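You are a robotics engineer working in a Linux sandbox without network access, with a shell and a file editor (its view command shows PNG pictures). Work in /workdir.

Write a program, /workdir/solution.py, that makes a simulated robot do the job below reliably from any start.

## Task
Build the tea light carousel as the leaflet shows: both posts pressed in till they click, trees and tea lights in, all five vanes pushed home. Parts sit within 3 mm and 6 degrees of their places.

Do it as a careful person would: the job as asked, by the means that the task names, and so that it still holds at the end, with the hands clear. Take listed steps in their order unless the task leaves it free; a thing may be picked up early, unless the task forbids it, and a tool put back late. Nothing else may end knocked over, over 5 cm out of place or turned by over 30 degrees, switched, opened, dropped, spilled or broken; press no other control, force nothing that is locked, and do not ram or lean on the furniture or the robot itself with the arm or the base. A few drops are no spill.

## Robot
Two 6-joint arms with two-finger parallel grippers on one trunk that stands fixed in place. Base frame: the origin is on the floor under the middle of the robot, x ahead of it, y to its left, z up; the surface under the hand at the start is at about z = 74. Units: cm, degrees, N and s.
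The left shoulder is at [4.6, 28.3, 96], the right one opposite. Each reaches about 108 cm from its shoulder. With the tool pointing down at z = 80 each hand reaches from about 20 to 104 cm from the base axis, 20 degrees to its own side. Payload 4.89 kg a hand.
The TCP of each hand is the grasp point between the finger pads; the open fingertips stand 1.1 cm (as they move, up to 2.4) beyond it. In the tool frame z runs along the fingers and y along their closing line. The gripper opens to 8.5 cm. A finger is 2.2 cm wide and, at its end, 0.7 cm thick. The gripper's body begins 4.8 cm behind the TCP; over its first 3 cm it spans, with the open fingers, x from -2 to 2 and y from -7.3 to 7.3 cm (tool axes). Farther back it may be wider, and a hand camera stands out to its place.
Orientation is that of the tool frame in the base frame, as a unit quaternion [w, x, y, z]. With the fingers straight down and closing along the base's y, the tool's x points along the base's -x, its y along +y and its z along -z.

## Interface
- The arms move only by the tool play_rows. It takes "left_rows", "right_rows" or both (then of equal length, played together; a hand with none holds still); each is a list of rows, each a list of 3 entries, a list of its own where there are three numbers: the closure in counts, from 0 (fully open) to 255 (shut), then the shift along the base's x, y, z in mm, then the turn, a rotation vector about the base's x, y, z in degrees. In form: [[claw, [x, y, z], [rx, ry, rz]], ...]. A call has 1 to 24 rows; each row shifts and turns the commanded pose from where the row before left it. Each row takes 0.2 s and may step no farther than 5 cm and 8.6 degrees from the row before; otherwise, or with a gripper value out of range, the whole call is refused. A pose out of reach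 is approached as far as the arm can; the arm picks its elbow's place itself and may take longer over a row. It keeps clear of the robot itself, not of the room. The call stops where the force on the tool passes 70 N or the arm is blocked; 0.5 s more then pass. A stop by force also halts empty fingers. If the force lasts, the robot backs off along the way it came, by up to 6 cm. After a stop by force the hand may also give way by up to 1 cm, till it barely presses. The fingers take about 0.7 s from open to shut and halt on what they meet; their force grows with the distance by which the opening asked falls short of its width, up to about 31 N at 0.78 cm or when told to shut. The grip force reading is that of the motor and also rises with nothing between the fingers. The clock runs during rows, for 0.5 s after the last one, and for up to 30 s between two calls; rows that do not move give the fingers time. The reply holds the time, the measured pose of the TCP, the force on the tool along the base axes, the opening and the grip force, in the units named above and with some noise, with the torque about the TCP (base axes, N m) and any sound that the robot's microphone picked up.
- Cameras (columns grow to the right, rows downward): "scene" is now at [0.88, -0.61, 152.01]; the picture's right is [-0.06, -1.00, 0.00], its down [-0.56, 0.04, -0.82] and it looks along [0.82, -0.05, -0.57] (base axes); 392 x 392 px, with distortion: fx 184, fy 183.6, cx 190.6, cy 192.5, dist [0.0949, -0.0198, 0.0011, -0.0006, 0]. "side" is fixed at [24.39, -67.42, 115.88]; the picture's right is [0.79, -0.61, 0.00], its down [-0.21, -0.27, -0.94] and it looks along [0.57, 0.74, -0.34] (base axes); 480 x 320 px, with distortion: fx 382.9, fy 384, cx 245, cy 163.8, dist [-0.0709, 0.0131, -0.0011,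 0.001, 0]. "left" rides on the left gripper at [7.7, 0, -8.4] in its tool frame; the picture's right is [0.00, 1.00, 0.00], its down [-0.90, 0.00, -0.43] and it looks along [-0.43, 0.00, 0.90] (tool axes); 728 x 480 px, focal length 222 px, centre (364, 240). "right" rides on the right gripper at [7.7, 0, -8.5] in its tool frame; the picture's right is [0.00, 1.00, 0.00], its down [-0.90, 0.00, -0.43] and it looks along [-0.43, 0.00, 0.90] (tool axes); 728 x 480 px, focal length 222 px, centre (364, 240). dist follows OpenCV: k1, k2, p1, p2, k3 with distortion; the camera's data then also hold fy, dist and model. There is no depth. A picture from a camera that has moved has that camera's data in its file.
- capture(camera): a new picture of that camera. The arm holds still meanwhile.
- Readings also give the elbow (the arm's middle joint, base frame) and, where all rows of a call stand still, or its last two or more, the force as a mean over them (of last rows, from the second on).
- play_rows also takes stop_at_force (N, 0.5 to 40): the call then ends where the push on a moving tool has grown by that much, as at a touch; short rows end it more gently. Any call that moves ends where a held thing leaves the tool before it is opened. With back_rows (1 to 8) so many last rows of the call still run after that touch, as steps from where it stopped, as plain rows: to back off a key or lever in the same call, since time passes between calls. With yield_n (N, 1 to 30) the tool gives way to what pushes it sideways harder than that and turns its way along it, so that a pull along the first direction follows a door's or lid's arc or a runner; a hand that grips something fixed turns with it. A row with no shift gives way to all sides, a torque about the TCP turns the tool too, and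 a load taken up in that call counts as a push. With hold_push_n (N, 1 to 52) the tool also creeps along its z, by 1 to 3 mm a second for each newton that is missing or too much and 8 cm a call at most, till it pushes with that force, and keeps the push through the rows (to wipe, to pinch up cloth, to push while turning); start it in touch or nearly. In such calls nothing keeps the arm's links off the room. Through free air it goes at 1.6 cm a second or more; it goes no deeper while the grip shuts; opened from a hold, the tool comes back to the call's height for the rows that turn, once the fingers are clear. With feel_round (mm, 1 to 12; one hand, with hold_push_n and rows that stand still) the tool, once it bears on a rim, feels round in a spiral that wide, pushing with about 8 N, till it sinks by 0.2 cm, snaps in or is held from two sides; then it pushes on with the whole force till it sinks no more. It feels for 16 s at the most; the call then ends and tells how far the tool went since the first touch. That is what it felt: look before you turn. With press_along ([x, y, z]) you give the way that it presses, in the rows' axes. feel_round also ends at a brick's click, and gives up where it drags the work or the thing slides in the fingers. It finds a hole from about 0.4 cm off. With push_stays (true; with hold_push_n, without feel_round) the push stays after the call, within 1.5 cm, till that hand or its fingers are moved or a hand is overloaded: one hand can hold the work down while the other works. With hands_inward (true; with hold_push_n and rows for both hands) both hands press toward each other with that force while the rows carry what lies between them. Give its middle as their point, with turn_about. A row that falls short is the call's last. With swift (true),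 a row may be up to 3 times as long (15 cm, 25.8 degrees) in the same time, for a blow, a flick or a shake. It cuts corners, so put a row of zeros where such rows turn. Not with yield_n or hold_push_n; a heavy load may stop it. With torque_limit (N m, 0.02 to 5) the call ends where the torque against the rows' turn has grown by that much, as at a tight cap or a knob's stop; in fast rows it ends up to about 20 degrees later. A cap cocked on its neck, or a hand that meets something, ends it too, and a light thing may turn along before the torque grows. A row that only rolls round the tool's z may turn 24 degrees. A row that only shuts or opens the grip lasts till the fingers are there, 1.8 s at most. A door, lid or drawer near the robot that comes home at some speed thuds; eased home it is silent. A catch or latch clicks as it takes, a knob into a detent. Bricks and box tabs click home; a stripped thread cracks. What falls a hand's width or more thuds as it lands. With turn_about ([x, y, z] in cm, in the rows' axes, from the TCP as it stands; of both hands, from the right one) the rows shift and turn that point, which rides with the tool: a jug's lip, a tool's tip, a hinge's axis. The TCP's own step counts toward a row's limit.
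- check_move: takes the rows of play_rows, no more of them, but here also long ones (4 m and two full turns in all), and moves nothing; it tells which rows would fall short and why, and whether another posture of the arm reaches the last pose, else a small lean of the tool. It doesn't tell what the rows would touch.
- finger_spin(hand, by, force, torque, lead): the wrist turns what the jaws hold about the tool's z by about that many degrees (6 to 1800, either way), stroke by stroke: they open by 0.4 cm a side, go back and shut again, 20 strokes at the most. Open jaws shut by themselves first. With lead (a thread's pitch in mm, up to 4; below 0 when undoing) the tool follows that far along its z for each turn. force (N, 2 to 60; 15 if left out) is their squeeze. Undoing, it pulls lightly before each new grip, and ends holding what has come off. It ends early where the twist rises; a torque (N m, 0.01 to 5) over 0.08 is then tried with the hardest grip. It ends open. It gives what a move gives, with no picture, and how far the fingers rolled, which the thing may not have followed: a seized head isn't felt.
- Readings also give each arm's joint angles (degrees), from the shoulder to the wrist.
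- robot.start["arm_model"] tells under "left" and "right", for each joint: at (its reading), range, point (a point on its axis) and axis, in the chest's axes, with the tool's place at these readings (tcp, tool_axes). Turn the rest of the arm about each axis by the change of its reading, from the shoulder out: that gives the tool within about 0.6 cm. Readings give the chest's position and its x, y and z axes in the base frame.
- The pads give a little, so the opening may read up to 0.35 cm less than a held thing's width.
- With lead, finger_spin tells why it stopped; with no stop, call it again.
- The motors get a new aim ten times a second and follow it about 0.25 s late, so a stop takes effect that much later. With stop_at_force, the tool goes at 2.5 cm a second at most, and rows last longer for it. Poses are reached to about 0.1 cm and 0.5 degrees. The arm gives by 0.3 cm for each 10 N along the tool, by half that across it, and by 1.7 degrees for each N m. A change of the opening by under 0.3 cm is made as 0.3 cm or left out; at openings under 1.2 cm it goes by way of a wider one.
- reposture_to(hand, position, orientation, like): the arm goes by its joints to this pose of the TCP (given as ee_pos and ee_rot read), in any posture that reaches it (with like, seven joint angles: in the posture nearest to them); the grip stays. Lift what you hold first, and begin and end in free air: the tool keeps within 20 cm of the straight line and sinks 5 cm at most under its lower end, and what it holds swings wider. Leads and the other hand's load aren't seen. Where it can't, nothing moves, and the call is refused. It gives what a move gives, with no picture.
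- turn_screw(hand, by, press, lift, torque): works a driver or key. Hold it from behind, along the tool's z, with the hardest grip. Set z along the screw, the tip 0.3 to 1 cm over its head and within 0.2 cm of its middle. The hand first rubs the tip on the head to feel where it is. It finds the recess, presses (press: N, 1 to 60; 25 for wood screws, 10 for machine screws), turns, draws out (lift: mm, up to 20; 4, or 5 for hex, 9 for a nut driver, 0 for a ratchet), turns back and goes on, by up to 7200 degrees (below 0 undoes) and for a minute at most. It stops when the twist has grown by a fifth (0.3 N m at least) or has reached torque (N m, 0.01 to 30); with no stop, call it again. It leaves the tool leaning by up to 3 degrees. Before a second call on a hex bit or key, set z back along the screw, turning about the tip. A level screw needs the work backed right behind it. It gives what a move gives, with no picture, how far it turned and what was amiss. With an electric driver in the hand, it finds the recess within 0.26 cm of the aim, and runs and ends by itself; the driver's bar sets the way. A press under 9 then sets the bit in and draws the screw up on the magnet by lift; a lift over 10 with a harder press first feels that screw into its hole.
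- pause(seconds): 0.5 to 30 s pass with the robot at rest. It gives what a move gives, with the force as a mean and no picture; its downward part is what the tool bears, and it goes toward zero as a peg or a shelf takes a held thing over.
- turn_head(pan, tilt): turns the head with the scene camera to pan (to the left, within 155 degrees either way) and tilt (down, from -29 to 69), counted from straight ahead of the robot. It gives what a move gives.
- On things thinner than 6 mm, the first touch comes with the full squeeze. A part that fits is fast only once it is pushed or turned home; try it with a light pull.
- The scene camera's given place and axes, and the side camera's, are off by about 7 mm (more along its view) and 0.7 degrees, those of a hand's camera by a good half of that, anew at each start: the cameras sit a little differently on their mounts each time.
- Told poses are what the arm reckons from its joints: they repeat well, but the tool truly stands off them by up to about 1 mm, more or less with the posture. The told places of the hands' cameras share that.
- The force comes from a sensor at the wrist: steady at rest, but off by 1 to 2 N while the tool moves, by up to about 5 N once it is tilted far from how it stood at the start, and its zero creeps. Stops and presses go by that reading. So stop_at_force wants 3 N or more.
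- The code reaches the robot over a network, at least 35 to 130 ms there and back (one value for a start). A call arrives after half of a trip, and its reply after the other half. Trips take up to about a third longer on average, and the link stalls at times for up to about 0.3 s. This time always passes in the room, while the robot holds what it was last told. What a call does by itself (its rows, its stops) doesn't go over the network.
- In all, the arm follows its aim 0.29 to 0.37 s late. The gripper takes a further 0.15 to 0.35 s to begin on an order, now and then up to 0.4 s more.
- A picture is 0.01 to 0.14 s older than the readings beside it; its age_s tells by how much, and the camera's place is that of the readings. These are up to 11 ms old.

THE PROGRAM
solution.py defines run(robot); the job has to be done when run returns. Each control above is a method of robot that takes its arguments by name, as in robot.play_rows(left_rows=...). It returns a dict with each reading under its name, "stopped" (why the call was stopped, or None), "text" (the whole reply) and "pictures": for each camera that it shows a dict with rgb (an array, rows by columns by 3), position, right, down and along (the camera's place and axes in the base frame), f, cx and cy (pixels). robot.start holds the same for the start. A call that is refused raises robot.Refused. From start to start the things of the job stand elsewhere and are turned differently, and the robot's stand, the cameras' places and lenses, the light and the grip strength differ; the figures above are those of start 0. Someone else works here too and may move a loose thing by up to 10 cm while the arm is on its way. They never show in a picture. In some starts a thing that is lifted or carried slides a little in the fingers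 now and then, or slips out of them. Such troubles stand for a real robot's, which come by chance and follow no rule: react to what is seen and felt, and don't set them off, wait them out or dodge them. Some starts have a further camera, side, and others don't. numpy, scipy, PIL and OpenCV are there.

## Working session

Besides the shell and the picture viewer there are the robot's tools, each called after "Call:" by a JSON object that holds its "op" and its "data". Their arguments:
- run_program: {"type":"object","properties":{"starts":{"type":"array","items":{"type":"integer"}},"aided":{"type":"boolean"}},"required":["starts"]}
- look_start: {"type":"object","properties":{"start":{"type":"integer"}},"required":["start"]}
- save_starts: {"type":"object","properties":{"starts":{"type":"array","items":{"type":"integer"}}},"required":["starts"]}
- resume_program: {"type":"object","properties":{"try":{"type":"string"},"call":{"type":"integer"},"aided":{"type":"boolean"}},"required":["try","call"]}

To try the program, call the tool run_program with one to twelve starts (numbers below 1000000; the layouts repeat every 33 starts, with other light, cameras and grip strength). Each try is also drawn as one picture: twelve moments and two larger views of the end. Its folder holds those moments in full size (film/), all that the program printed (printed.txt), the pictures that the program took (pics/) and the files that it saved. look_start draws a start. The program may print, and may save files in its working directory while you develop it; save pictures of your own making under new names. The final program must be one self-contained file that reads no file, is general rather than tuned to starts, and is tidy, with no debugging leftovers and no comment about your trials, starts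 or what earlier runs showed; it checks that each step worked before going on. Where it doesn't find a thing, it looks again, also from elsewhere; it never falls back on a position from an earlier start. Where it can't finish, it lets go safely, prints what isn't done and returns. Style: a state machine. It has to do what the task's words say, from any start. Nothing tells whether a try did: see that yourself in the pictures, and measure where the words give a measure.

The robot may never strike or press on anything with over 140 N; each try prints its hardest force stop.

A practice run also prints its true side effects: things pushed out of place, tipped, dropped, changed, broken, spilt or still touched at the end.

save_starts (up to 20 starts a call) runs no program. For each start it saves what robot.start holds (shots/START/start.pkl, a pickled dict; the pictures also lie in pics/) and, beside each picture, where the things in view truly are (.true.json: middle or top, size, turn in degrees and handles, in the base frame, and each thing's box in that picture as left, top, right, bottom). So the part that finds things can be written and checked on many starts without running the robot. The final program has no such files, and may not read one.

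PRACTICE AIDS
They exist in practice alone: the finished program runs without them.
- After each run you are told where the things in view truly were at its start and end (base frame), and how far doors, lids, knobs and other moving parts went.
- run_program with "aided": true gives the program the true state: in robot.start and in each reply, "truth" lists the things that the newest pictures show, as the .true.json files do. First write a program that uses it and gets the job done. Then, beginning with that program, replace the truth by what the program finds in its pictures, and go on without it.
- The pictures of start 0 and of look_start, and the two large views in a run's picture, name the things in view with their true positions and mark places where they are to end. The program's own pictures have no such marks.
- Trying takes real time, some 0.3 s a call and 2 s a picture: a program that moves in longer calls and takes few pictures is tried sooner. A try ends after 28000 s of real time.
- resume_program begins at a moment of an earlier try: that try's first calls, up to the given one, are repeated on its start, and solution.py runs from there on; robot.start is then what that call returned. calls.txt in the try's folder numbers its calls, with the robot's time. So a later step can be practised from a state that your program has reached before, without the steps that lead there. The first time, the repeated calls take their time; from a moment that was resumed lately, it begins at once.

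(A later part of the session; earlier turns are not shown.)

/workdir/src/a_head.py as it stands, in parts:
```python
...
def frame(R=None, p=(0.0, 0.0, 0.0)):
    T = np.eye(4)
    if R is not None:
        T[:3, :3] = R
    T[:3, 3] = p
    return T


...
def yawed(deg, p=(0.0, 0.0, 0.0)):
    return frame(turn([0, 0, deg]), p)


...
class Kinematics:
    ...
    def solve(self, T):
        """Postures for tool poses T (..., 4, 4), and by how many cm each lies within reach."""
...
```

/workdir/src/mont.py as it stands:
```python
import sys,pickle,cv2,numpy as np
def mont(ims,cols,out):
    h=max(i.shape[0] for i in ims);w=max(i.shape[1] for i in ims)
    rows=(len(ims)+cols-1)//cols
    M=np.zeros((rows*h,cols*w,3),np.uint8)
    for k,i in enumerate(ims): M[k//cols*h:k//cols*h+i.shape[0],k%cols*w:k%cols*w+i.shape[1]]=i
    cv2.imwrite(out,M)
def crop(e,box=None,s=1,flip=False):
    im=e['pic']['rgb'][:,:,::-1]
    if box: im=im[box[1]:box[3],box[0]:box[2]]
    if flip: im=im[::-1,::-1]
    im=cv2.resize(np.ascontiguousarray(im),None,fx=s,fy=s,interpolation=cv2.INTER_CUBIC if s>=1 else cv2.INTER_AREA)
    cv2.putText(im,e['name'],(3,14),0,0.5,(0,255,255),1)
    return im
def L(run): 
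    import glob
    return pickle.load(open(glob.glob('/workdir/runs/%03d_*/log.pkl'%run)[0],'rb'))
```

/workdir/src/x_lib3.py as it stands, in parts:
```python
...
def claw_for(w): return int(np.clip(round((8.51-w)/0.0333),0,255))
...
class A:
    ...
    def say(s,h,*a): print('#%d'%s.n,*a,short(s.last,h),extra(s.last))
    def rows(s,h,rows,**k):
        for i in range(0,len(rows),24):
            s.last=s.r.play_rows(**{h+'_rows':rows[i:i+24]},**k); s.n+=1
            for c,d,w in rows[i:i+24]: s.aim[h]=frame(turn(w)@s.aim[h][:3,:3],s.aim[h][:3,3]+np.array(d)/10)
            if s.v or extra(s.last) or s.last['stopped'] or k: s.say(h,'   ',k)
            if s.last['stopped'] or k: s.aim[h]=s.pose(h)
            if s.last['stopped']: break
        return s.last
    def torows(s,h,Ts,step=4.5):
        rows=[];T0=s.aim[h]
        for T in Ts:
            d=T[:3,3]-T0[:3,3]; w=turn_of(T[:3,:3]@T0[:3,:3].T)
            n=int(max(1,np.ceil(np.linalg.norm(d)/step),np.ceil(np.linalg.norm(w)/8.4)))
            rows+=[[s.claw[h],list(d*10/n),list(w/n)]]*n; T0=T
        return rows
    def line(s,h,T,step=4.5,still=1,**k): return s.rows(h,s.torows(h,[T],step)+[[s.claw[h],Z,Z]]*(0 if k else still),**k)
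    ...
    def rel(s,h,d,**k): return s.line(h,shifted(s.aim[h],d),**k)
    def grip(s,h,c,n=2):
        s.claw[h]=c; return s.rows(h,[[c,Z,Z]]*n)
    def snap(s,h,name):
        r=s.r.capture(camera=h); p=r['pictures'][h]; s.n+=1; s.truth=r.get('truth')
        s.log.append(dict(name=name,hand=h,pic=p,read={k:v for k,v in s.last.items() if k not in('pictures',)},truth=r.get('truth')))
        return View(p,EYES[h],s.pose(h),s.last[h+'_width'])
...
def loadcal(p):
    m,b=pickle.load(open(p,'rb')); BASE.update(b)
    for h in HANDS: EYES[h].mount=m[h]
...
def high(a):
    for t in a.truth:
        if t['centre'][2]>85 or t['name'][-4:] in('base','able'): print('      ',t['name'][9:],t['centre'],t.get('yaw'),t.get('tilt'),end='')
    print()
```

```bash
cd /workdir/src; cat x_lib3.py; cat e3.py; cat mk.sh pr.sh show.py dev.py
```

```text
import pickle,os
np.set_printoptions(suppress=True,linewidth=200,precision=2)
NOM=frame(turn([0,-25.5,0])@turn([0,0,90]),[7.68,0,-8.39])
EYES={h:Eye(NOM@frame(turn(m[3:]),m[:3])) for h,m in (('left',[-0.184,0.145,-0.964,-0.161,-0.081,-0.363]),('right',[0.241,-0.134,0.092,-0.03,0.205,0.227]))}
BASE={'left':frame(None,[83.912,0.034,76.92]),'right':frame(None,[83.83,0.035,76.824])}
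def quat_matrix(q): return Rotation.from_quat([q[1],q[2],q[3],q[0]]).as_matrix()
def short(r,h):
    return '%s t%.1f p%s f%s tq%s w%.2f g%.1f stop=%s'%(h[0],r['time'],r[h+'_ee_pos'],r[h+'_force'],r[h+'_torque'],r[h+'_width'],r[h+'_grip_force'],r['stopped'])
STD=('time','left_','right_','chest','head','left joints','right joints')
def extra(r): return ' | '.join(l for l in r['text'].split('\n') if not l.startswith(STD))
def pp(T): return '%s rot %s tilt %.1f'%(T[:3,3].round(2),turn_of(T[:3,:3]).round(1),angle_between(T[:3,2],UP))
def claw_for(w): return int(np.clip(round((8.51-w)/0.0333),0,255))
Z=[0,0,0]
class A:
    def __init__(s,robot,claw=None):
        s.r=robot; s.last=robot.start; s.claw=claw or {'left':0,'right':0}; s.log=[]; s.v=False; s.n=0; s.truth=robot.start.get('truth')
        start=robot.start if 'arm_model' in robot.start else pickle.load(open('/workdir/shots/0/start.pkl','rb'))
        s.k={h:Kinematics(start,h) for h in HANDS}
        if 'left_ee_pos' not in s.last: s.last=robot.pause(seconds=0.5); s.n+=1
        s.aim={h:s.pose(h) for h in HANDS}
    def pose(s,h): return frame(quat_matrix(s.last[h+'_ee_rot']),s.last[h+'_ee_pos'])
    def say(s,h,*a): print('#%d'%s.n,*a,short(s.last,h),extra(s.last))
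    def rows(s,h,rows,**k):
        for i in range(0,len(rows),24):
            s.last=s.r.play_rows(**{h+'_rows':rows[i:i+24]},**k); s.n+=1
            for c,d,w in rows[i:i+24]: s.aim[h]=frame(turn(w)@s.aim[h][:3,:3],s.aim[h][:3,3]+np.array(d)/10)
            if s.v or extra(s.last) or s.last['stopped'] or k: s.say(h,'   ',k)
            if s.last['stopped'] or k: s.aim[h]=s.pose(h)
            if s.last['stopped']: break
        return s.last
    def torows(s,h,Ts,step=4.5):
        rows=[];T0=s.aim[h]
        for T in Ts:
            d=T[:3,3]-T0[:3,3]; w=turn_of(T[:3,:3]@T0[:3,:3].T)
            n=int(max(1,np.ceil(np.linalg.norm(d)/step),np.ceil(np.linalg.norm(w)/8.4)))
            rows+=[[s.claw[h],list(d*10/n),list(w/n)]]*n; T0=T
        return rows
    def line(s,h,T,step=4.5,still=1,**k): return s.rows(h,s.torows(h,[T],step)+[[s.claw[h],Z,Z]]*(0 if k else still),**k)
    def jpath(s,h,T0,T1):
        q0,_=s.k[h].solve(T0); q1,m=s.k[h].solve(T1)
        if m<0: print('UNREACHABLE',m,T1[:3,3],q1)
        n=int(max(1,np.ceil(np.linalg.norm(T1[:3,3]-T0[:3,3])/4),np.ceil(np.abs(q1-q0)[3:].sum()/8)))
        return list(s.k[h].place(q0+(q1-q0)*np.linspace(0,1,n+1)[1:,None])[0])[:-1]+[T1]
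    def go(s,h,T,over=None,still=1):
        T0=s.aim[h]; P=[]
        if over:
            a=shifted(T0,[0,0,max(0,over-T0[2,3])]); b=shifted(T,[0,0,max(0,over-T[2,3])])
            P=[a]+s.jpath(h,a,b)+[T]
        else: P=s.jpath(h,T0,T)
        s.rows(h,s.torows(h,P)+[[s.claw[h],Z,Z]]*still)
        e=s.pose(h)[:3,3]-T[:3,3]
        if np.linalg.norm(e)>0.15:
            print('   off by',e); s.aim[h]=s.pose(h); s.line(h,T)
    def rel(s,h,d,**k): return s.line(h,shifted(s.aim[h],d),**k)
    def grip(s,h,c,n=2):
        s.claw[h]=c; return s.rows(h,[[c,Z,Z]]*n)
    def snap(s,h,name):
        r=s.r.capture(camera=h); p=r['pictures'][h]; s.n+=1; s.truth=r.get('truth')
        s.log.append(dict(name=name,hand=h,pic=p,read={k:v for k,v in s.last.items() if k not in('pictures',)},truth=r.get('truth')))
        return View(p,EYES[h],s.pose(h),s.last[h+'_width'])
    def tr(s,word):
        for t in s.truth or []:
            if word in t['name']: print('   TRUE',t['name'],t['centre'],t.get('yaw'),t.get('tilt'),t.get('foot_top_z'))
    def save(s): pickle.dump(s.log,open('log.pkl','wb'))
    def lookpose(s,target,R,dist,up=14,side=0):
        a=np.radians(25.5-up); d=R@unit([-np.sin(a),np.tan(np.radians(side)),np.cos(a)])
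        return frame(R,np.array(target)-dist*d-R@NOM[:3,3])
    def locate(s,h,kind,guess,looks,name,prior=None,over=None):
        vs=[]; th=Thing(kind,guess)
        for i,(yaw,pitch,roll,dist) in enumerate(looks):
            s.go(h,s.lookpose(th.middle,tool_turn(yaw,pitch,roll),dist),over=over); vs.append(s.snap(h,name+str(i)))
        T,sup=fit(SHAPES[kind],guess,vs,leeway(0.5,10) if prior is None else prior,WIDE)
        print('#%d'%s.n,'located',name,pp(T),'mid',Thing(kind,T).middle,'support %.2f'%sup); s.tr(kind)
        return T
def upright_grasp(P,az,pitch,roll,low,width,behind=0.3):
    """tool pose: the pad's lowest corner at height low (object frame), behind the axis"""
    z=P[:3,2]; F=frame(swing(UP,z),P[:3,3])
    R=tool_turn(az,pitch,roll); f=np.array([np.cos(np.radians(az)),np.sin(np.radians(az)),0]); p=np.radians(pitch)
    corner=UP*low-f*behind
    tip=corner+PAD_HALF*(np.cos(p)*f+np.sin(p)*UP)
    return F@frame(R,tip-fingertip(width)*R[:,2])
def pick(a,h,kind,P,az,pitch,roll,low,width,name,over=88,lift=3,behind=0.3,claw=255,extra_open=1.8):
    G=upright_grasp(P,az,pitch,roll,low,width,behind)
    a.claw[h]=claw_for(width+extra_open)
    a.go(h,shifted(G,P[:3,2]*lift),over=over); a.line(h,G,step=1.5); a.say(h,'at'); a.snap(h,name+'_pre')
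    a.grip(h,claw); a.say(h,'gripped'); v=a.snap(h,name+'_grip')
    a.rel(h,P[:3,2]*lift,step=1); a.say(h,'lifted'); v=a.snap(h,name+'_lift')
    H=inverse(G)@P
    T,sup=fit(SHAPES[kind],v.tool@H,[v],leeway(0.1,2,0.1)); print('in hand',sup,pp(inverse(v.tool@H)@T)); a.tr(kind)
    if a.last[h+'_width']<0.2: raise SystemExit('lost')
    return inverse(v.tool)@T
def goal_for(H,goal,az):
    return min((goal@yawed(y) for y in range(0,360,2)),key=lambda g:abs(wrap(heading((g@inverse(H))[:3,2])-az)))
def put(a,h,kind,H,goal,depth,name,over=88,force=4,release=True,up=4):
    T=shifted(goal@inverse(H),[0,0,depth+0.4])
    a.go(h,shifted(T,[0,0,1.5]),over=over); a.line(h,T); v=a.snap(h,name+'_over')
    P,sup=fit(SHAPES[kind],v.tool@H,[v],leeway(0.1,2,0.1)); print('over',sup,pp(P),'goal',pp(goal)); a.tr(kind)
    a.rel(h,[0,0,-depth-0.8],step=0.15,stop_at_force=force); v=a.snap(h,name+'_down'); a.tr(kind); a.tr('base'); a.tr('turntable')
    print('expected', pp(v.tool@H))
    if release:
        a.grip(h,claw_for(a.last[h+'_width']+1.0)); a.say(h,'open'); a.snap(h,name+'_open'); a.tr(kind)
        a.rel(h,[0,0,up])
def calib(a):
    C=np.array([83.9,0,77])
    for h,sg in (('right',1),('left',-1)):
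        EYES[h].mount=NOM.copy(); vs=[]
        for i,(yaw,pitch,roll,dist,up) in enumerate([(0,10,0,20,20),(20,45,0,16,14),(-20,35,0,17,18),(25,25,70,19,18),(25,35,150,19,14)]):
            a.go(h,a.lookpose(C,tool_turn(sg*yaw,pitch,sg*roll),dist,up),over=92 if h=='left' else 88); vs.append(a.snap(h,'cal%s%d'%(h[0],i)))
        b=Thing('base',frame(None,[83.9,0,76.87])); print(h,calibrate(EYES[h],[b],vs),pp(b.pose),pp(inverse(NOM)@EYES[h].mount)); BASE[h]=b.pose
        a.go(h,frame(tool_turn(0,20),[66,-28*sg,96]),over=96)
    pickle.dump(({h:EYES[h].mount for h in HANDS},BASE),open('cal.pkl','wb'))
def loadcal(p):
    m,b=pickle.load(open(p,'rb')); BASE.update(b)
    for h in HANDS: EYES[h].mount=m[h]
def run(robot):
    a=A(robot,dict(CLAW))
    try: job(a)
    except SystemExit as e: print(e)
    finally: a.save()
CLAW={'left':0,'right':0}
def vane_grasp(P,roll=180,at=5.9,pitch=0,depth=0.55):
    R=tool_turn(0,pitch,roll); return P@frame(R,np.array([at,0,-depth])-fingertip(3.5)*R[:,2])
def pick_vane(a,h,P,name,roll=180,at=5.9,pitch=0,over=84):
    G=vane_grasp(P,roll,at,pitch); a.claw[h]=claw_for(5.0)
    a.go(h,shifted(G,[0,0,3]),over=over); a.line(h,G,step=1.5); a.snap(h,name+'_pre')
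    a.grip(h,255); a.say(h,'gripped'); a.rel(h,[0,0,3],step=1); v=a.snap(h,name+'_lift'); H=inverse(G)@P
    T,sup=fit(SHAPES['vane'],v.tool@H,[v],leeway(0.1,2,2)); print('in hand',sup,pp(inverse(v.tool@H)@T))
    return inverse(v.tool)@T
def high(a):
    for t in a.truth:
        if t['centre'][2]>85 or t['name'][-4:] in('base','able'): print('      ',t['name'][9:],t['centre'],t.get('yaw'),t.get('tilt'),end='')
    print()

CLAW={'left':255,'right':255}
def job(a):
    loadcal('/workdir/runs/013_start33/cal.pkl'); h='left'
    hub=np.array([83.72,-0.1,92.38])
    R=tool_turn(-80,30); f=np.array([np.cos(np.radians(-80)),np.sin(np.radians(-80)),0]); p=np.radians(30)
    front=hub+[0,0,1.2]-f*2.6
    tip=front-PAD_HALF*(np.cos(p)*f+np.sin(p)*UP)
    T=frame(R,tip-fingertip(0)*R[:,2])
    a.go(h,shifted(T,-f*2+UP*2),over=100); a.line(h,shifted(T,-f*0.3)); a.say(h,'backstop'); a.snap(h,'back'); high(a)
    for k in range(14):
        s=1.5 if k<12 else 0
        a.last=a.r.play_rows(left_rows=[[255,[0,-s,0],Z],[255,Z,Z],[255,Z,Z]],right_rows=[[255,[0,s,0],Z],[255,Z,Z],[255,Z,Z]]); a.n+=1
        a.say('left',k); a.say('right',k); a.snap('right','push%d'%k); high(a)
        if 'snap' in a.last['text']: break
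    a.snap(h,'back2')
mk () 
{ 
    cat src/a_head.py src/b_shapes.py src/c_view.py src/x_lib3.py src/$1.py > solution.py
}
cat /workdir/runs/$(printf %03d $1)_start${2:-*}/printed.txt | sed -e 's/ stop=None//' -e 's/; the commanded pose now lies.*//' -e 's/: the force on the tool changed by as much as was asked/ TOUCH/' -e 's/carousel //' -e 's/wooden //' -e 's/beeswax tea //' | cut -c1-${3:-220}
import sys
sys.path.insert(0,'/workdir/src')
from mont import *
run=int(sys.argv[1]); names=sys.argv[2].split(','); box=eval(sys.argv[3]) if len(sys.argv)>3 else None; s=float(sys.argv[4]) if len(sys.argv)>4 else 1; cols=int(sys.argv[5]) if len(sys.argv)>5 else 2
l=L(run)
mont([crop(e,box,s) for e in l if names==['all'] or e['name'] in names],cols,'/workdir/v/show.png')
import sys,pickle,glob,time
from scipy.optimize import least_squares
sys.path.insert(0,'/workdir/src')
from mont import L,mont
def build(*names):
    return ''.join(open('/workdir/src/%s.py'%n).read() for n in names)
exec(build('a_head','b_shapes','c_view'))
def overlay(view,items,scale=4,size=None,centre=None,name=''):
    """items: (shape,pose)"""
    P=[];K=[];W=[]
    for sh,T in items:
        p,_,_,k=sh.seen_from(carry(inverse(T),view.pose[:3,3])); P.append(view.project(carry(T,p)));K.append(k);W.append(carry(T,p))
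    P=np.vstack(P);K=np.hstack(K)
    ok=(P[:,0]>0)&(P[:,0]<728)&(P[:,1]>0)&(P[:,1]<480)
    if not ok.any(): ok[:]=True
    lo,hi=P[ok].min(0)-10,P[ok].max(0)+10
    c=(lo+hi)/2 if centre is None else np.array(centre)
    if size is None: size=(int((hi-lo)[0]*scale),int((hi-lo)[1]*scale))
    elif scale is None: scale=min(size[0]/(hi-lo)[0],size[1]/(hi-lo)[1])
    M=np.array([[scale,0,size[0]/2-scale*c[0]],[0,scale,size[1]/2-scale*c[1]]])
    im=cv2.warpAffine(np.ascontiguousarray(view.raw[:,:,::-1]),M,size,flags=cv2.INTER_CUBIC)
    vis=view.shows(np.vstack(W))
    for p,k,o in zip(P@M[:,:2].T+M[:,2],K,vis):
        if np.abs(p).max()<1e4: cv2.circle(im,(int(p[0]*16),int(p[1]*16)),14,[(255,0,255),(0,255,0),(0,255,255),(255,255,0)][k] if o else (128,128,128),-1,cv2.LINE_AA,4)
    cv2.putText(im,name,(3,14),0,0.5,(0,255,255),1)
    return im
def nudge(T,x): return frame(turn(x[3:6])@T[:3,:3],T[:3,3]+x[:3])
def shapefit(make,x0,views,sigmas=(4,3,2,1.5,1,0.7,0.7),prior=None,setup=None,verbose=True):
    """make(x)->list of (shape,pose); generic numeric fit by closest-edge distance"""
    x=np.array(x0,float); prior=np.ones(len(x)) if prior is None else np.array(prior,float)
    for sg in sigmas:
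        if setup: setup(x)
        items=make(x); tg=[]
        for vi,v in enumerate(views):
            for ii,(sh,T) in enumerate(items):
                m=Match(sh,T,v,2.5*sg)
                if m.count:
                    g,w,_,_=m.residuals(T,sg); tg.append((vi,ii,m.points,m.pixels+g[:,None]*m.across,m.across,np.sqrt(w)))
        def res(x):
            if setup: setup(x)
            items=make(x); out=[]
            for vi,ii,pts,px,n,w in tg:
                sh,T=items[ii]; v=views[vi]
                p,t,_,_=sh.seen_from_all(carry(inverse(T),v.pose[:3,3]))
                from scipy.spatial import cKDTree
                j=cKDTree(p).query(pts)[1]
                q=p[j]+t[j]*np.sum((pts-p[j])*t[j],1)[:,None]*0
                a=v.project(carry(T,q)); b=unit(v.project(carry(T,q+0.01*t[j]))-a); nn=b[:,::-1]*[1,-1]; nn*=np.sign(np.sum(nn*n,1))[:,None]
                out.append(w*np.sum((px-a)*nn,1))
            return np.hstack(out+[(x-x0)/prior*0.5])
        r=res(x); J=np.stack([(res(x+1e-4*e)-r)/1e-4 for e in np.eye(len(x))],1)
        bad=np.abs(J).max(1)>500; J[bad]=0
        x=x-np.linalg.lstsq(J,r,rcond=None)[0]
        if verbose: print(sg,'rms %.3f'%np.sqrt(np.sum(r**2)/sum((t[5]**2).sum() for t in tg)),'inl %.2f'%np.mean(np.hstack([t[5]**2 for t in tg])))
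    if setup: setup(x)
    return x
def _all(self,eye):
    c=self.contains; self.contains=lambda p:np.zeros(p.shape[:-1],bool); r=self.reach; self.reach=0.13
    o=self.seen_from(eye); del self.contains; self.reach=r; return o
Shape.seen_from_all=_all

np.set_printoptions(suppress=True,linewidth=200)
NOM=frame(turn([0,-25.5,0])@turn([0,0,90]),[7.68,0,-8.39])
EYES0={h:Eye(NOM@frame(turn(m[3:]),m[:3])) for h,m in (('left',[-0.185,0.134,-0.986,-0.2,-0.12,-0.23]),('right',[0.244,-0.154,0.074,-0.1,0.23,0.1]))}
def tool_of(r,h):
    q=r[h+'_ee_rot']; return frame(Rotation.from_quat([*q[1:],q[0]]).as_matrix(),r[h+'_ee_pos'])
def views0(*runs,eyes=EYES0): return {e['name']:View(e['pic'],eyes[e['hand']],tool_of(e['read'],e['hand']),e['read'][e['hand']+'_width']) for r in runs for e in L(r)}
def views33(*runs):
    m,b=pickle.load(open('/workdir/runs/013_start33/cal.pkl','rb'))
    return views0(*runs,eyes={h:Eye(m[h]) for h in HANDS})
```

View /workdir/start0/pics/000_scene.png

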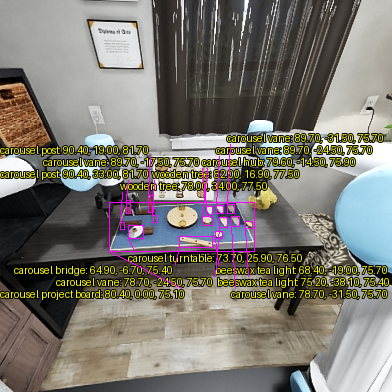

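```bash
cd /workdir; ls start0/pics shots/0 shots/0/pics runs/020_start33 | head -60; cat shots/0/pics/*scene.true.json | head -c 5000; tail -5 runs/019_start33/calls.txt; sh src/pr.sh 19 33 200 | tail -30
```

```text
runs/020_start33:
calls.txt
film
film.png
log.pkl
pics
printed.txt
solution.py

shots/0:
pics
start.pkl

shots/0/pics:
000_left.json
000_left.png
000_left.true.json
000_right.json
000_right.png
000_right.true.json
000_scene.json
000_scene.png
000_scene.true.json
000_side.json
000_side.png
000_side.true.json

start0/pics:
000_left.json
000_left.png
000_right.json
000_right.png
000_scene.json
000_scene.png
000_side.json
000_side.png
{"time_s": 0.0, "things": [{"name": "carousel turntable", "centre": [73.7, 25.9, 76.5], "size": [8.3, 8.3, 3.2], "yaw": 100.0, "tilt": 13, "foot_top_z": [73.8, 79.2], "box": [128, 225, 143, 238]}, {"name": "wooden tree", "centre": [78.0, 34.0, 77.5], "size": [2.2, 2.1, 5.2], "yaw": 178.0, "tilt": 0, "foot_top_z": [74.9, 80.0], "box": [120, 222, 124, 229]}, {"name": "beeswax tea light", "centre": [68.4, -19.0, 75.7], "size": [3.8, 3.7, 1.6], "yaw": -90.0, "tilt": 0, "foot_top_z": [74.9, 76.5], "box": [215, 231, 222, 238]}, {"name": "wooden tree", "centre": [82.0, 16.9, 77.5], "size": [2.2, 2.1, 5.2], "yaw": 5.0, "tilt": 0, "foot_top_z": [74.9, 80.0], "box": [152, 215, 156, 222]}, {"name": "beeswax tea light", "centre": [75.2, -38.1, 75.4], "size": [3.8, 3.7, 1.6], "yaw": 61.0, "tilt": 19, "foot_top_z": [73.8, 77.0], "box": [245, 221, 252, 228]}, {"name": "carousel bridge", "centre": [64.9, -6.7, 75.4], "size": [17.4, 2.6, 1.0], "yaw": -107.0, "tilt": 0, "foot_top_z": [74.9, 75.9], "box": [179, 236, 212, 247]}, {"name": "carousel spindle", "centre": [90.4, 26.0, 82.4], "size": [1.0, 1.0, 15.0], "yaw": -90.0, "tilt": 0, "foot_top_z":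 [74.9, 89.9]}, {"name": "carousel hub", "centre": [79.6, -14.5, 75.9], "size": [5.1, 5.2, 2.0], "yaw": -176.0, "tilt": 0, "foot_top_z": [74.9, 76.9], "box": [202, 216, 212, 225]}, {"name": "carousel vane", "centre": [89.7, -17.5, 75.7], "size": [8.2, 3.6, 0.3], "yaw": 0.0, "tilt": 0, "foot_top_z": [75.6, 75.9], "box": [206, 206, 212, 214]}, {"name": "carousel vane", "centre": [89.7, -24.5, 75.7], "size": [8.2, 3.6, 0.3], "yaw": 0.0, "tilt": 0, "foot_top_z": [75.6, 75.9], "box": [216, 205, 223, 213]}, {"name": "carousel vane", "centre": [89.7, -31.5, 75.7], "size": [8.2, 3.6, 0.3], "yaw": 0.0, "tilt": 0, "foot_top_z": [75.6, 75.9], "box": [227, 204, 234, 213]}, {"name": "carousel vane", "centre": [78.7, -24.5, 75.7], "size": [8.2, 3.6, 0.3], "yaw": 0.0, "tilt": 0, "foot_top_z": [75.6, 75.9], "box": [219, 217, 227, 227]}, {"name": "carousel vane", "centre": [78.7, -31.5, 75.7], "size": [8.2, 3.6, 0.3], "yaw": 0.0, "tilt": 0, "foot_top_z": [75.6, 75.9], "box": [231, 216, 239, 226]}, {"name": "carousel post", "centre": [90.4, 33.0, 81.7], "size": [1.8, 1.8, 13.4], "yaw": -90.0, "tilt": 0, "foot_top_z": [75.0, 88.4], "box": [126, 200, 130, 213]}, {"name": "carousel post", "centre": [90.4, 19.0, 81.7], "size": [1.8, 1.8, 13.4], "yaw": -90.0, "tilt": 0, "foot_top_z": [75.0, 88.4], "box": [148, 195, 153, 212]}, {"name": "carousel project board", "centre": [80.4, 0.0, 75.1], "size": [74.0, 34.0, 2.2], "yaw": -90.0, "tilt": 0, "foot_top_z": [74.0, 76.2], "box": [109, 202, 254, 251]}]}341 525.8 s capture
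342 527.2 s play_rows
343 527.2 s capture
344 528.6 s play_rows
345 528.7 s capture
vane in slot 0.7698488621664205 0.7935558147662918 [ 0.34  0.2  -0.04] rot [-0.6  0.2 -1. ] tilt 0.7
vane in slot 0.7497869218318762 0.759744812174531 [0.5  0.   0.12] rot [0.  0.2 0.2] tilt 0.3
vane in slot 0.7483256893481659 0.6372277181951506 [ 0.35 -0.02  0.11] rot [-0.1 -0.5  0.2] tilt 0.5
#8 push 0 r t512.6 p[82.77, -8.75, 94.94] f[1.0, 1.6, -0.3] tq[-0.22, 0.13, -0.08] w3.59 g24.6 
       turntable [83.7, 0.0, 78.6] 94.0 0       bridge [83.7, 0.0, 88.4] -90.0 0       spindle [83.7, -0.1, 86.2] -108.0 0       hub [83.7, -0.1, 93.4] -162.0 0       vane [83.7, -6.8, 93.4] -90.0 31 
#10 push 1 r t514.1 p[82.76, -8.53, 94.97] f[0.9, 1.5, 0.0] tq[-0.21, 0.14, -0.09] w3.59 g24.5 
       turntable [83.7, 0.0, 78.6] 94.0 0       bridge [83.7, 0.0, 88.4] -90.0 0       spindle [83.7, -0.1, 86.2] -108.0 0       hub [83.7, -0.1, 93.4] -162.0 0       vane [83.7, -6.6, 93.4] -90.0 31 
#12 push 2 r t515.5 p[82.79, -8.37, 94.95] f[1.0, 1.3, -0.1] tq[-0.19, 0.16, -0.08] w3.59 g24.2 
       turntable [83.7, 0.0, 78.6] 94.0 0       bridge [83.7, 0.0, 88.4] -90.0 0       spindle [83.7, -0.1, 86.2] -108.0 0       hub [83.7, -0.1, 93.4] -162.0 0       vane [83.7, -6.4, 93.4] -90.0 31 
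#14 push 3 r t517.0 p[82.79, -8.17, 94.94] f[1.0, 1.5, -0.3] tq[-0.21, 0.14, -0.08] w3.59 g24.0 
       turntable [83.7, 0.0, 78.6] 94.0 0       bridge [83.7, 0.0, 88.4] -90.0 0       spindle [83.7, -0.1, 86.2] -108.0 0       hub [83.7, -0.1, 93.4] -162.0 0       vane [83.7, -6.2, 93.4] -90.0 31 
#16 push 4 r t518.4 p[82.8, -7.96, 94.95] f[0.9, 1.3, -0.1] tq[-0.18, 0.14, -0.08] w3.59 g24.5 
       turntable [83.7, 0.0, 78.6] 94.0 0       bridge [83.7, 0.0, 88.4] -90.0 0       spindle [83.7, -0.1, 86.2] -108.0 0       hub [83.7, -0.1, 93.4] -162.0 0       vane [83.7, -6.0, 93.4] -90.0 31 
#18 push 5 r t519.9 p[82.79, -7.76, 94.93] f[0.9, 1.2, -0.2] tq[-0.17, 0.13, -0.05] w3.59 g25.1 
       turntable [83.7, 0.0, 78.6] 94.0 0       bridge [83.7, 0.0, 88.4] -90.0 0       spindle [83.7, -0.1, 86.2] -108.0 0       hub [83.7, -0.1, 93.4] -162.0 0       vane [83.7, -5.8, 93.4] -90.0 31 
#20 push 6 r t521.3 p[82.8, -7.58, 94.93] f[1.0, 1.8, -0.1] tq[-0.25, 0.15, -0.12] w3.59 g25.0 
       turntable [83.7, 0.0, 78.6] 94.0 0       bridge [83.7, 0.0, 88.4] -90.0 0       spindle [83.7, -0.1, 86.2] -108.0 0       hub [83.7, -0.1, 93.4] -162.0 0       vane [83.7, -5.6, 93.4] -90.0 31 
#22 push 7 r t522.8 p[82.81, -7.34, 94.94] f[0.7, 1.7, -0.1] tq[-0.23, 0.11, -0.1] w3.59 g24.8 
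       turntable [83.7, 0.0, 78.6] 94.0 0       bridge [83.7, 0.0, 88.4] -90.0 0       spindle [83.7, -0.1, 86.2] -108.0 0       hub [83.7, -0.1, 93.4] -162.0 0       vane [83.7, -5.4, 93.4] -90.0 31 
#24 push 8 r t524.3 p[82.74, -7.17, 94.93] f[1.1, 1.2, 0.0] tq[-0.16, 0.16, -0.06] w3.59 g25.1 
       turntable [83.7, 0.0, 78.6] 94.0 0       bridge [83.7, 0.0, 88.4] -90.0 0       spindle [83.7, 0.0, 86.2] -108.0 1       hub [83.7, 0.1, 93.4] -162.0 1       vane [83.6, -5.2, 93.4] -90.0 31   
#26 push 9 r t525.7 p[82.72, -6.99, 94.93] f[0.9, 0.8, 0.3] tq[-0.21, 0.14, -0.07] w3.59 g24.6 
       turntable [83.7, 0.0, 78.6] 94.0 0       bridge [83.7, 0.1, 88.4] -90.0 0       spindle [83.7, 0.1, 86.2] -107.0 1       hub [83.7, 0.3, 93.4] -162.0 1       vane [83.6, -5.0, 93.4] -90.0 31   
#28 push 10 r t527.2 p[82.73, -6.88, 94.97] f[0.5, -1.6, 0.5] tq[-0.23, 0.08, -0.11] w3.59 g24.6 
       turntable [83.7, 0.0, 78.6] 94.0 0       bridge [83.7, 0.1, 88.4] -90.0 0       spindle [83.7, 0.1, 86.2] -107.0 2       hub [83.7, 0.4, 93.4] -163.0 1       vane [83.6, -4.9, 93.4] -90.0 31   
#30 push 11 r t528.6 p[82.75, -6.68, 95.01] f[0.9, -2.2, 1.2] tq[-0.18, 0.14, -0.09] w3.59 g25.0 
       turntable [83.7, 0.0, 78.7] 94.0 0       bridge [83.8, 0.2, 88.5] -90.0 1       spindle [83.7, 0.3, 86.3] -106.0 2       hub [83.7, 0.6, 93.5] -163.0 1       vane [83.6, -4.8, 93.5] -90.0 31   
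```

```bash
cd /workdir; sh src/pr.sh 20 33 230 | tail -50; cat src/e2.py; python3 src/show.py 20 push0,push5,push9,back2 None 1 2
```

```text
#2 backstop l t528.4 p[82.88, 4.82, 95.15] f[1.4, -1.4, 0.3] tq[0.22, 0.23, -0.08] w0.00 g20.0 
       turntable [83.7, 0.0, 78.6] 94.0 0       bridge [83.7, 0.0, 88.4] -90.0 0       spindle [83.7, -0.1, 86.2] -108.0 0       hub [83.7, -0.1, 93.4] -162.0 0       vane [83.7, -5.4, 93.4] -90.0 31       base [83.7, 0.0, 76.4] -
#4 0 l t529.8 p[82.86, 4.74, 95.13] f[1.4, -1.3, 0.1] tq[0.19, 0.24, -0.08] w0.00 g20.2 
#4 0 r t529.8 p[82.79, -7.26, 94.98] f[1.2, 1.7, -0.2] tq[-0.22, 0.16, -0.09] w3.59 g24.5 
       turntable [83.7, 0.0, 78.6] 94.0 0       bridge [83.7, 0.0, 88.4] -90.0 0       spindle [83.7, 0.0, 86.2] -108.0 0       hub [83.7, 0.0, 93.4] -162.0 0       vane [83.7, -5.3, 93.4] -90.0 31       base [83.7, 0.0, 76.4] -90
#6 1 l t531.2 p[82.9, 4.7, 95.16] f[1.7, 2.6, 0.6] tq[0.26, 0.24, -0.05] w0.00 g15.4 
#6 1 r t531.2 p[82.79, -7.22, 94.99] f[0.9, -2.5, -0.1] tq[-0.25, 0.15, -0.09] w3.59 g24.9 
       turntable [83.7, 0.0, 78.6] 94.0 0       bridge [83.7, 0.0, 88.4] -90.0 0       spindle [83.7, 0.0, 86.2] -108.0 1       hub [83.7, 0.1, 93.4] -162.0 0       vane [83.7, -5.3, 93.4] -90.0 31       base [83.7, 0.0, 76.4] -90
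#8 2 l t532.7 p[82.94, 4.69, 95.21] f[1.3, 6.3, 0.4] tq[0.25, 0.2, -0.04] w0.00 g15.4 
#8 2 r t532.7 p[82.79, -7.19, 94.98] f[1.2, -6.2, 0.5] tq[-0.29, 0.18, -0.12] w3.59 g24.4 
       turntable [83.7, 0.0, 78.6] 94.0 0       bridge [83.7, 0.0, 88.4] -90.0 0       spindle [83.7, 0.0, 86.2] -108.0 1       hub [83.8, 0.1, 93.4] -162.0 0       vane [83.7, -5.2, 93.4] -91.0 31       base [83.7, 0.0, 76.4] -90
#10 3 l t534.1 p[82.99, 4.69, 95.18] f[1.4, 8.3, 1.1] tq[0.3, 0.23, -0.04] w0.00 g15.0 
#10 3 r t534.1 p[82.8, -7.18, 94.98] f[0.9, -8.5, 0.6] tq[-0.32, 0.12, -0.14] w3.59 g24.2 
       turntable [83.7, 0.0, 78.6] 94.0 0       bridge [83.7, 0.0, 88.4] -90.0 0       spindle [83.8, 0.0, 86.2] -108.0 1       hub [83.8, 0.1, 93.4] -163.0 0       vane [83.7, -5.2, 93.4] -91.0 31       base [83.7, 0.0, 76.4] -90
#12 4 l t535.5 p[82.96, 4.64, 95.23] f[1.7, 12.4, 1.0] tq[0.35, 0.26, -0.04] w0.00 g15.2 
#12 4 r t535.5 p[82.8, -7.2, 94.98] f[0.8, -12.0, 0.2] tq[-0.38, 0.1, -0.16] w3.59 g24.1 
       turntable [83.7, 0.0, 78.6] 94.0 0       bridge [83.7, 0.0, 88.4] -90.0 0       spindle [83.8, 0.0, 86.2] -108.0 1       hub [83.8, 0.1, 93.4] -162.0 1       vane [83.7, -5.3, 93.4] -91.0 31       base [83.7, 0.0, 76.4] -90
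#14 5 l t537.0 p[83.03, 4.65, 95.18] f[0.9, 16.3, 1.5] tq[0.38, 0.22, -0.01] w0.00 g14.8 
#14 5 r t537.0 p[82.88, -7.14, 94.95] f[1.6, -16.1, 0.5] tq[-0.42, 0.15, -0.21] w3.59 g24.6 
       turntable [83.7, 0.0, 78.6] 94.0 0       bridge [83.7, 0.0, 88.4] -90.0 0       spindle [83.8, 0.0, 86.2] -108.0 1       hub [83.9, 0.1, 93.4] -162.0 1       vane [83.8, -5.2, 93.4] -91.0 31       base [83.7, 0.0, 76.4] -90
#16 6 l t538.4 p[83.03, 4.61, 95.19] f[0.9, 20.2, 1.6] tq[0.44, 0.2, 0.0] w0.00 g15.7 
#16 6 r t538.4 p[82.89, -7.15, 94.97] f[1.5, -19.7, 0.3] tq[-0.48, 0.12, -0.26] w3.59 g24.4 
       turntable [83.7, 0.0, 78.6] 94.0 0       bridge [83.8, 0.0, 88.4] -90.0 0       spindle [83.8, 0.0, 86.2] -108.0 1       hub [83.9, 0.1, 93.4] -162.0 1       vane [83.8, -5.3, 93.4] -91.0 31       base [83.7, 0.0, 76.4] -90
#18 7 l t539.9 p[83.03, 4.53, 95.21] f[0.5, 21.1, 1.7] tq[0.47, 0.23, 0.0] w0.00 g14.9 
#18 7 r t539.9 p[82.9, -7.02, 94.96] f[2.1, -20.7, -0.1] tq[-0.54, 0.15, -0.33] w3.59 g24.2 
       turntable [83.7, 0.0, 78.6] 94.0 0       bridge [83.8, 0.0, 88.4] -90.0 0       spindle [83.8, 0.0, 86.2] -108.0 1       hub [83.9, 0.0, 93.4] -162.0 1       vane [83.8, -5.3, 93.4] -91.0 30       base [83.7, 0.0, 76.4] -90
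#20 8 l t541.3 p[83.04, 4.46, 95.24] f[0.7, 21.2, 1.4] tq[0.47, 0.25, 0.01] w0.00 g15.5 
#20 8 r t541.3 p[82.9, -6.88, 94.98] f[1.6, -20.9, -0.2] tq[-0.54, 0.11, -0.29] w3.59 g24.1 
       turntable [83.7, 0.0, 78.6] 94.0 0       bridge [83.8, 0.0, 88.4] -90.0 0       spindle [83.8, -0.1, 86.2] -108.0 1       hub [83.9, -0.1, 93.4] -162.0 1       vane [83.8, -5.4, 93.4] -91.0 30       base [83.7, 0.0, 76.4] -
#22 9 l t542.8 p[83.06, 4.26, 95.25] f[0.7, 21.3, 1.5] tq[0.53, 0.27, 0.02] w0.00 g15.1 
#22 9 r t542.8 p[82.94, -6.77, 94.96] f[1.7, -21.0, -0.8] tq[-0.52, 0.12, -0.28] w3.59 g23.9 
       turntable [83.7, 0.0, 78.6] 94.0 0       bridge [83.8, -0.1, 88.4] -90.0 0       spindle [83.8, -0.1, 86.2] -107.0 1       hub [83.9, -0.2, 93.4] -162.0 1       vane [83.9, -5.6, 93.4] -91.0 30       base [83.7, 0.0, 76.4] 
#24 10 l t544.2 p[83.06, 4.13, 95.27] f[0.2, 22.4, 1.9] tq[0.54, 0.24, 0.03] w0.00 g15.0 
#24 10 r t544.2 p[82.99, -6.58, 94.92] f[2.0, -19.9, -1.0] tq[-0.49, 0.15, -0.26] w3.59 g24.9 
       turntable [83.7, 0.0, 78.6] 94.0 0       bridge [83.8, -0.1, 88.4] -90.0 0       spindle [83.8, -0.1, 86.2] -106.0 2       hub [83.9, -0.4, 93.4] -162.0 2       vane [83.9, -5.7, 93.4] -91.0 30       base [83.7, 0.0, 76.4] 
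#26 11 l t545.6 p[83.05, 3.89, 95.35] f[0.9, 19.0, 3.1] tq[0.4, 0.2, 0.03] w0.00 g15.3 
#26 11 r t545.6 p[82.96, -6.23, 94.9] f[1.8, -14.9, -1.2] tq[-0.47, 0.08, -0.23] w3.59 g24.6 
       turntable [83.8, 0.0, 78.7] 93.0 0       bridge [83.8, -0.3, 88.5] -91.0 1       spindle [83.9, -0.3, 86.3] -107.0 2       hub [83.9, -0.6, 93.5] -162.0 2       vane [83.9, -6.0, 93.3] -91.0 30       base [83.8, -0.1, 76.5]
#28 12 l t547.1 p[83.04, 3.89, 95.34] f[1.0, 19.0, 3.0] tq[0.4, 0.22, 0.02] w0.00 g14.9 
#28 12 r t547.1 p[82.96, -6.23, 94.88] f[1.7, -14.8, -1.1] tq[-0.46, 0.11, -0.24] w3.59 g24.5 
       turntable [83.8, -0.1, 78.7] 93.0 0       bridge [83.9, -0.3, 88.5] -91.0 1       spindle [83.9, -0.3, 86.3] -107.0 2       hub [83.9, -0.6, 93.4] -162.0 2       vane [83.9, -6.0, 93.3] -91.0 30       base [83.9, -0.1, 76.5
#30 13 l t548.6 p[83.04, 3.9, 95.33] f[0.9, 19.2, 3.0] tq[0.42, 0.25, -0.01] w0.00 g15.6 
#30 13 r t548.6 p[82.93, -6.22, 94.9] f[1.9, -15.3, -1.9] tq[-0.46, 0.09, -0.24] w3.59 g25.3 
       turntable [83.8, -0.1, 78.7] 93.0 0       bridge [83.9, -0.3, 88.5] -91.0 1       spindle [83.9, -0.3, 86.3] -107.0 2       hub [83.9, -0.6, 93.4] -162.0 2       vane [83.8, -6.0, 93.3] -91.0 30       base [83.8, -0.1, 76.5

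def run(robot):
    a=A(robot); h='right'
    try: job(a,h)
    except SystemExit as e: print(e)
def near(a,word,p):
    c=[t for t in a.truth if word in t['name']]
    return min(c,key=lambda t:np.linalg.norm(np.array(t['centre'])-p))
def job(a,h):
    a.say=lambda *x:None
    word,width,half='hub',5.2,1.0
    a.truth=[t for t in a.r.start['truth']]
    p=np.array(near(a,word,[68,-15,75])['centre']); res=''
    for i in range(14):
        low,pitch=(0.15,20) if i%2 else (0.9,25)
        P=frame(None,p-[0,0,half]); G=upright_grasp(P,15,pitch,0,low,width)
        a.claw[h]=claw_for(width+1.2)
        a.go(h,shifted(G,[0,0,3]),over=82,still=0); a.line(h,G,step=1.5); a.grip(h,255)
        rel0=p-a.pose(h)[:3,3]; t0=a.last['time']
        r=a.rows(h,a.torows(h,[shifted(G,d) for d in ([0,0,3],[-3,-3,4],[0,0,4],[-3,-3,4],[0,0,4],[0,0,3])],1.5))
        lost=bool(r['stopped']); a.snap(h,'m'); t=near(a,word,p); d=np.array(t['centre'])-a.pose(h)[:3,3]-rel0
        if lost or np.abs(d).max()>0.2 or t['tilt']>2: res+=' [%d low %.2f d%s tilt %d w%.2f %s t0 %.0f]'%(i,low,d.round(1),t['tilt'],r[h+'_width'],(r['stopped'] or '')[:18],t0)
        else: res+=' .'
        if not lost: a.rel(h,[0,0,-3.2],step=0.4,stop_at_force=4)
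        a.grip(h,0,1); a.rel(h,[0,0,4],still=0); a.snap(h,'s'); t=near(a,word,p); p=np.array(t['centre'])
        if t['tilt']>5: res+=str(t); break
    print(res)
```

View /workdir/v/show.png

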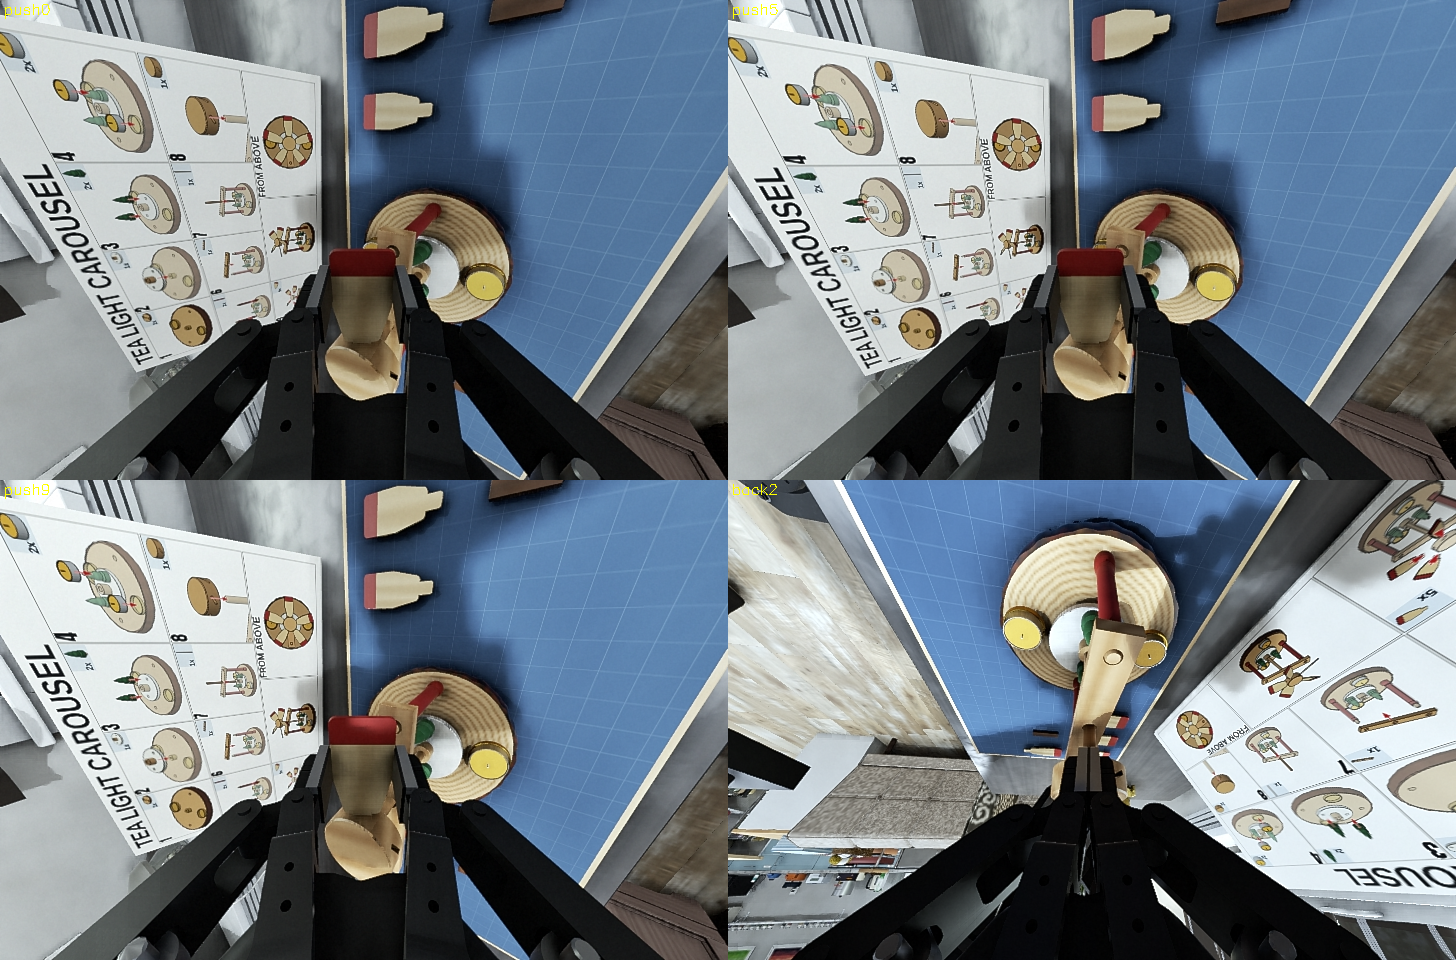

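```bash
cd /workdir; cat > src/e4.py <<'EOF'

CLAW={'left':165,'right':255}
def job(a):
    loadcal('/workdir/runs/013_start33/cal.pkl'); h='right'
    a.say(h,'start'); a.snap(h,'s0'); high(a)
    a.grip(h,claw_for(4.8)); a.say(h,'open'); a.snap(h,'s1'); high(a)
    a.last=a.r.pause(seconds=3); a.snap(h,'s2'); high(a)
    T0=a.aim[h]
    a.rel(h,-3*a.aim[h][:3,2]); a.last=a.r.pause(seconds=10); a.snap(h,'s3'); high(a)
    a.line(h,T0); a.grip(h,255); a.snap(h,'s4'); high(a)
    C=np.array([83.72,-0.08,0])
    for k in range(1,7):
        Ts=[frame(None,C)@yawed(d)@frame(None,-C)@T0 for d in np.arange(12*k-8,12*k+1,4)]
        a.rows(h,a.torows(h,Ts)+[[255,Z,Z]]); a.say(h,'swing',k); a.snap(h,'w%d'%k); high(a); print(a.k[h].solve(a.aim[h]))
    a.grip(h,claw_for(4.8)); a.rel(h,-3*a.aim[h][:3,2]); a.last=a.r.pause(seconds=5); a.snap(h,'s5'); high(a)
EOF
. src/mk.sh; mk e4
```

```text
(no output)
```

Call:
{"op": "resume_program", "data": {"try": "019_start33", "call": 336, "aided": true}}

```text
start 33: the program ran to its end; ended at 562 s after 27 calls; force stops 0; side effects: none; picture: runs/021_start33/film.png
truly, at the start (base frame, cm): carousel turntable middle [73.7, 25.9, 76.5], turned 100.0 degrees; wooden tree middle [78.0, 34.0, 77.5], turned 178.0 degrees; beeswax tea light middle [68.4, -19.0, 75.7], turned -90.0 degrees; wooden tree middle [82.0, 16.9, 77.5], turned 5.0 degrees; beeswax tea light middle [75.2, -38.1, 75.4], turned 61.0 degrees; carousel bridge middle [64.9, -6.7, 75.4], turned -107.0 degrees; carousel spindle middle [90.4, 26.0, 82.4], turned -90.0 degrees; carousel hub middle [79.6, -14.5, 75.9], turned -176.0 degrees; carousel vane middle [89.7, -17.5, 75.7], turned 0.0 degrees; carousel vane middle [89.7, -24.5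, 75.7], turned 0.0 degrees; carousel vane middle [89.7, -31.5, 75.7], turned 0.0 degrees; carousel vane middle [78.7, -24.5, 75.7], turned 0.0 degrees; carousel vane middle [78.7, -31.5, 75.7], turned 0.0 degrees; carousel post middle [90.4, 33.0, 81.7], turned -90.0 degrees; carousel post middle [90.4, 19.0, 81.7], turned -90.0 degrees; carousel project board middle [80.4, 0.0, 75.1], turned -90.0 degrees
truly, at the end (base frame, cm): carousel turntable middle [83.7, 0.0, 78.6], turned 94.0 degrees; wooden tree middle [83.5, 2.8, 80.5], turned 124.0 degrees; beeswax tea light middle [90.5, -0.1, 77.7], turned -21.0 degrees; wooden tree middle [83.9, -2.9, 80.5], turned -48.0 degrees; beeswax tea light middle [76.8, 0.0, 77.7], turned 62.0 degrees; carousel bridge middle [83.8, 0.0, 88.4], turned -90.0 degrees; carousel spindle middle [83.8, -0.1, 86.2], turned -47.0 degrees; carousel hub middle [84.0, -0.2, 93.4], turned -90.0 degrees; carousel vane middle [89.7, -17.5, 75.7], turned 0.0 degrees; carousel vane middle [89.7, -24.5, 75.7], turned 0.0 degrees; carousel vane middle [89.7, -31.5, 75.7], turned 0.0 degrees; carousel vane middle [89.0, -2.0, 92.7], turned -20.0 degrees; carousel vane middle [78.7, -31.5, 75.7], turned 0.0 degrees; carousel post middle [83.7, 7.2, 82.4], turned -102.0 degrees; carousel post middle [83.7, -7.2, 82.4], turned -102.0 degrees; carousel base middle [83.7, 0.0, 76.4], turned -90.0 degrees
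0 0
(array([ 15.43,  47.86, -25.04,  29.86,  -2.06, -87.28]), np.float64(15.48474882925079))
#12 swing 2 r t546.5 p[85.81, -7.11, 94.97] f[0.1, 1.8, 0.0] tq[-0.25, 0.04, -0.08] w0.00 g19.0 stop=None 
       turntable [83.7, 0.0, 78.6] 94.0 0       bridge [83.7, 0.0, 88.4] -90.0 0       spindle [83.8, -0.1, 86.2] -86.0 1       hub [83.9, -0.2, 93.4] -137.0 6       vane [86.0, -5.1, 92.7] -67.0 30       base [83.7, 0.0, 76.4] -90.0 0
(array([ 13.39,  46.4 , -23.78,  29.55,   4.92, -99.48]), np.float64(14.721274455699088))
#14 swing 3 r t548.1 p[87.2, -6.51, 94.96] f[0.4, 1.2, 0.1] tq[-0.16, 0.11, -0.02] w0.00 g18.8 stop=None 
       turntable [83.7, 0.0, 78.6] 94.0 0       bridge [83.7, 0.0, 88.4] -90.0 0       spindle [83.8, -0.1, 86.2] -76.0 1       hub [83.9, -0.2, 93.4] -126.0 6       vane [87.0, -4.5, 92.7] -55.0 30       base [83.7, 0.0, 76.4] -90.0 0
(array([  11.75,   44.26,  -21.6 ,   27.82,   11.5 , -111.56]), np.float64(13.002712322585964))
#16 swing 4 r t549.8 p[88.46, -5.65, 94.92] f[0.0, 0.8, 0.0] tq[-0.1, 0.04, 0.0] w0.00 g18.6 stop=None 
       turntable [83.7, 0.0, 78.6] 94.0 0       bridge [83.7, 0.0, 88.4] -90.0 0       spindle [83.8, -0.1, 86.2] -66.0 1       hub [84.0, -0.2, 93.4] -114.0 6       vane [87.8, -3.8, 92.6] -44.0 30       base [83.7, 0.0, 76.4] -90.0 0
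(array([  10.58,   41.44,  -18.46,   24.77,   17.35, -123.75]), np.float64(10.79218620114925))
#18 swing 5 r t551.6 p[89.49, -4.5, 94.96] f[0.0, 1.0, 0.0] tq[-0.16, 0.05, 0.0] w0.00 g18.8 stop=None 
       turntable [83.7, 0.0, 78.6] 94.0 0       bridge [83.8, 0.0, 88.4] -90.0 0       spindle [83.8, 0.0, 86.2] -57.0 1       hub [84.0, -0.1, 93.4] -103.0 6       vane [88.5, -2.9, 92.6] -32.0 30       base [83.7, 0.0, 76.4] -90.0 0
(array([   9.91,   37.84,  -14.29,   20.54,   22.25, -136.18]), np.float64(8.194704607077))
#20 swing 6 r t553.2 p[90.27, -3.22, 94.96] f[-0.2, 0.3, 0.1] tq[-0.07, 0.03, 0.03] w0.00 g18.8 stop=None 
       turntable [83.7, 0.0, 78.6] 94.0 0       bridge [83.8, 0.0, 88.4] -90.0 0       spindle [83.8, 0.0, 86.2] -48.0 1       hub [84.0, 0.1, 93.4] -91.0 7       vane [89.0, -1.8, 92.6] -21.0 30       base [83.7, 0.0, 76.4] -90.0 0
(array([   9.72,   33.18,   -8.81,   15.32,   26.02, -148.89]), np.float64(5.314250884815493))
       turntable [83.7, 0.0, 78.6] 94.0 0       bridge [83.8, 0.0, 88.4] -90.0 0       spindle [83.8, -0.1, 86.2] -47.0 1       hub [84.0, -0.2, 93.4] -90.0 6       vane [89.0, -2.0, 92.7] -20.0 31       base [83.7, 0.0, 76.4] -90.0 0
```

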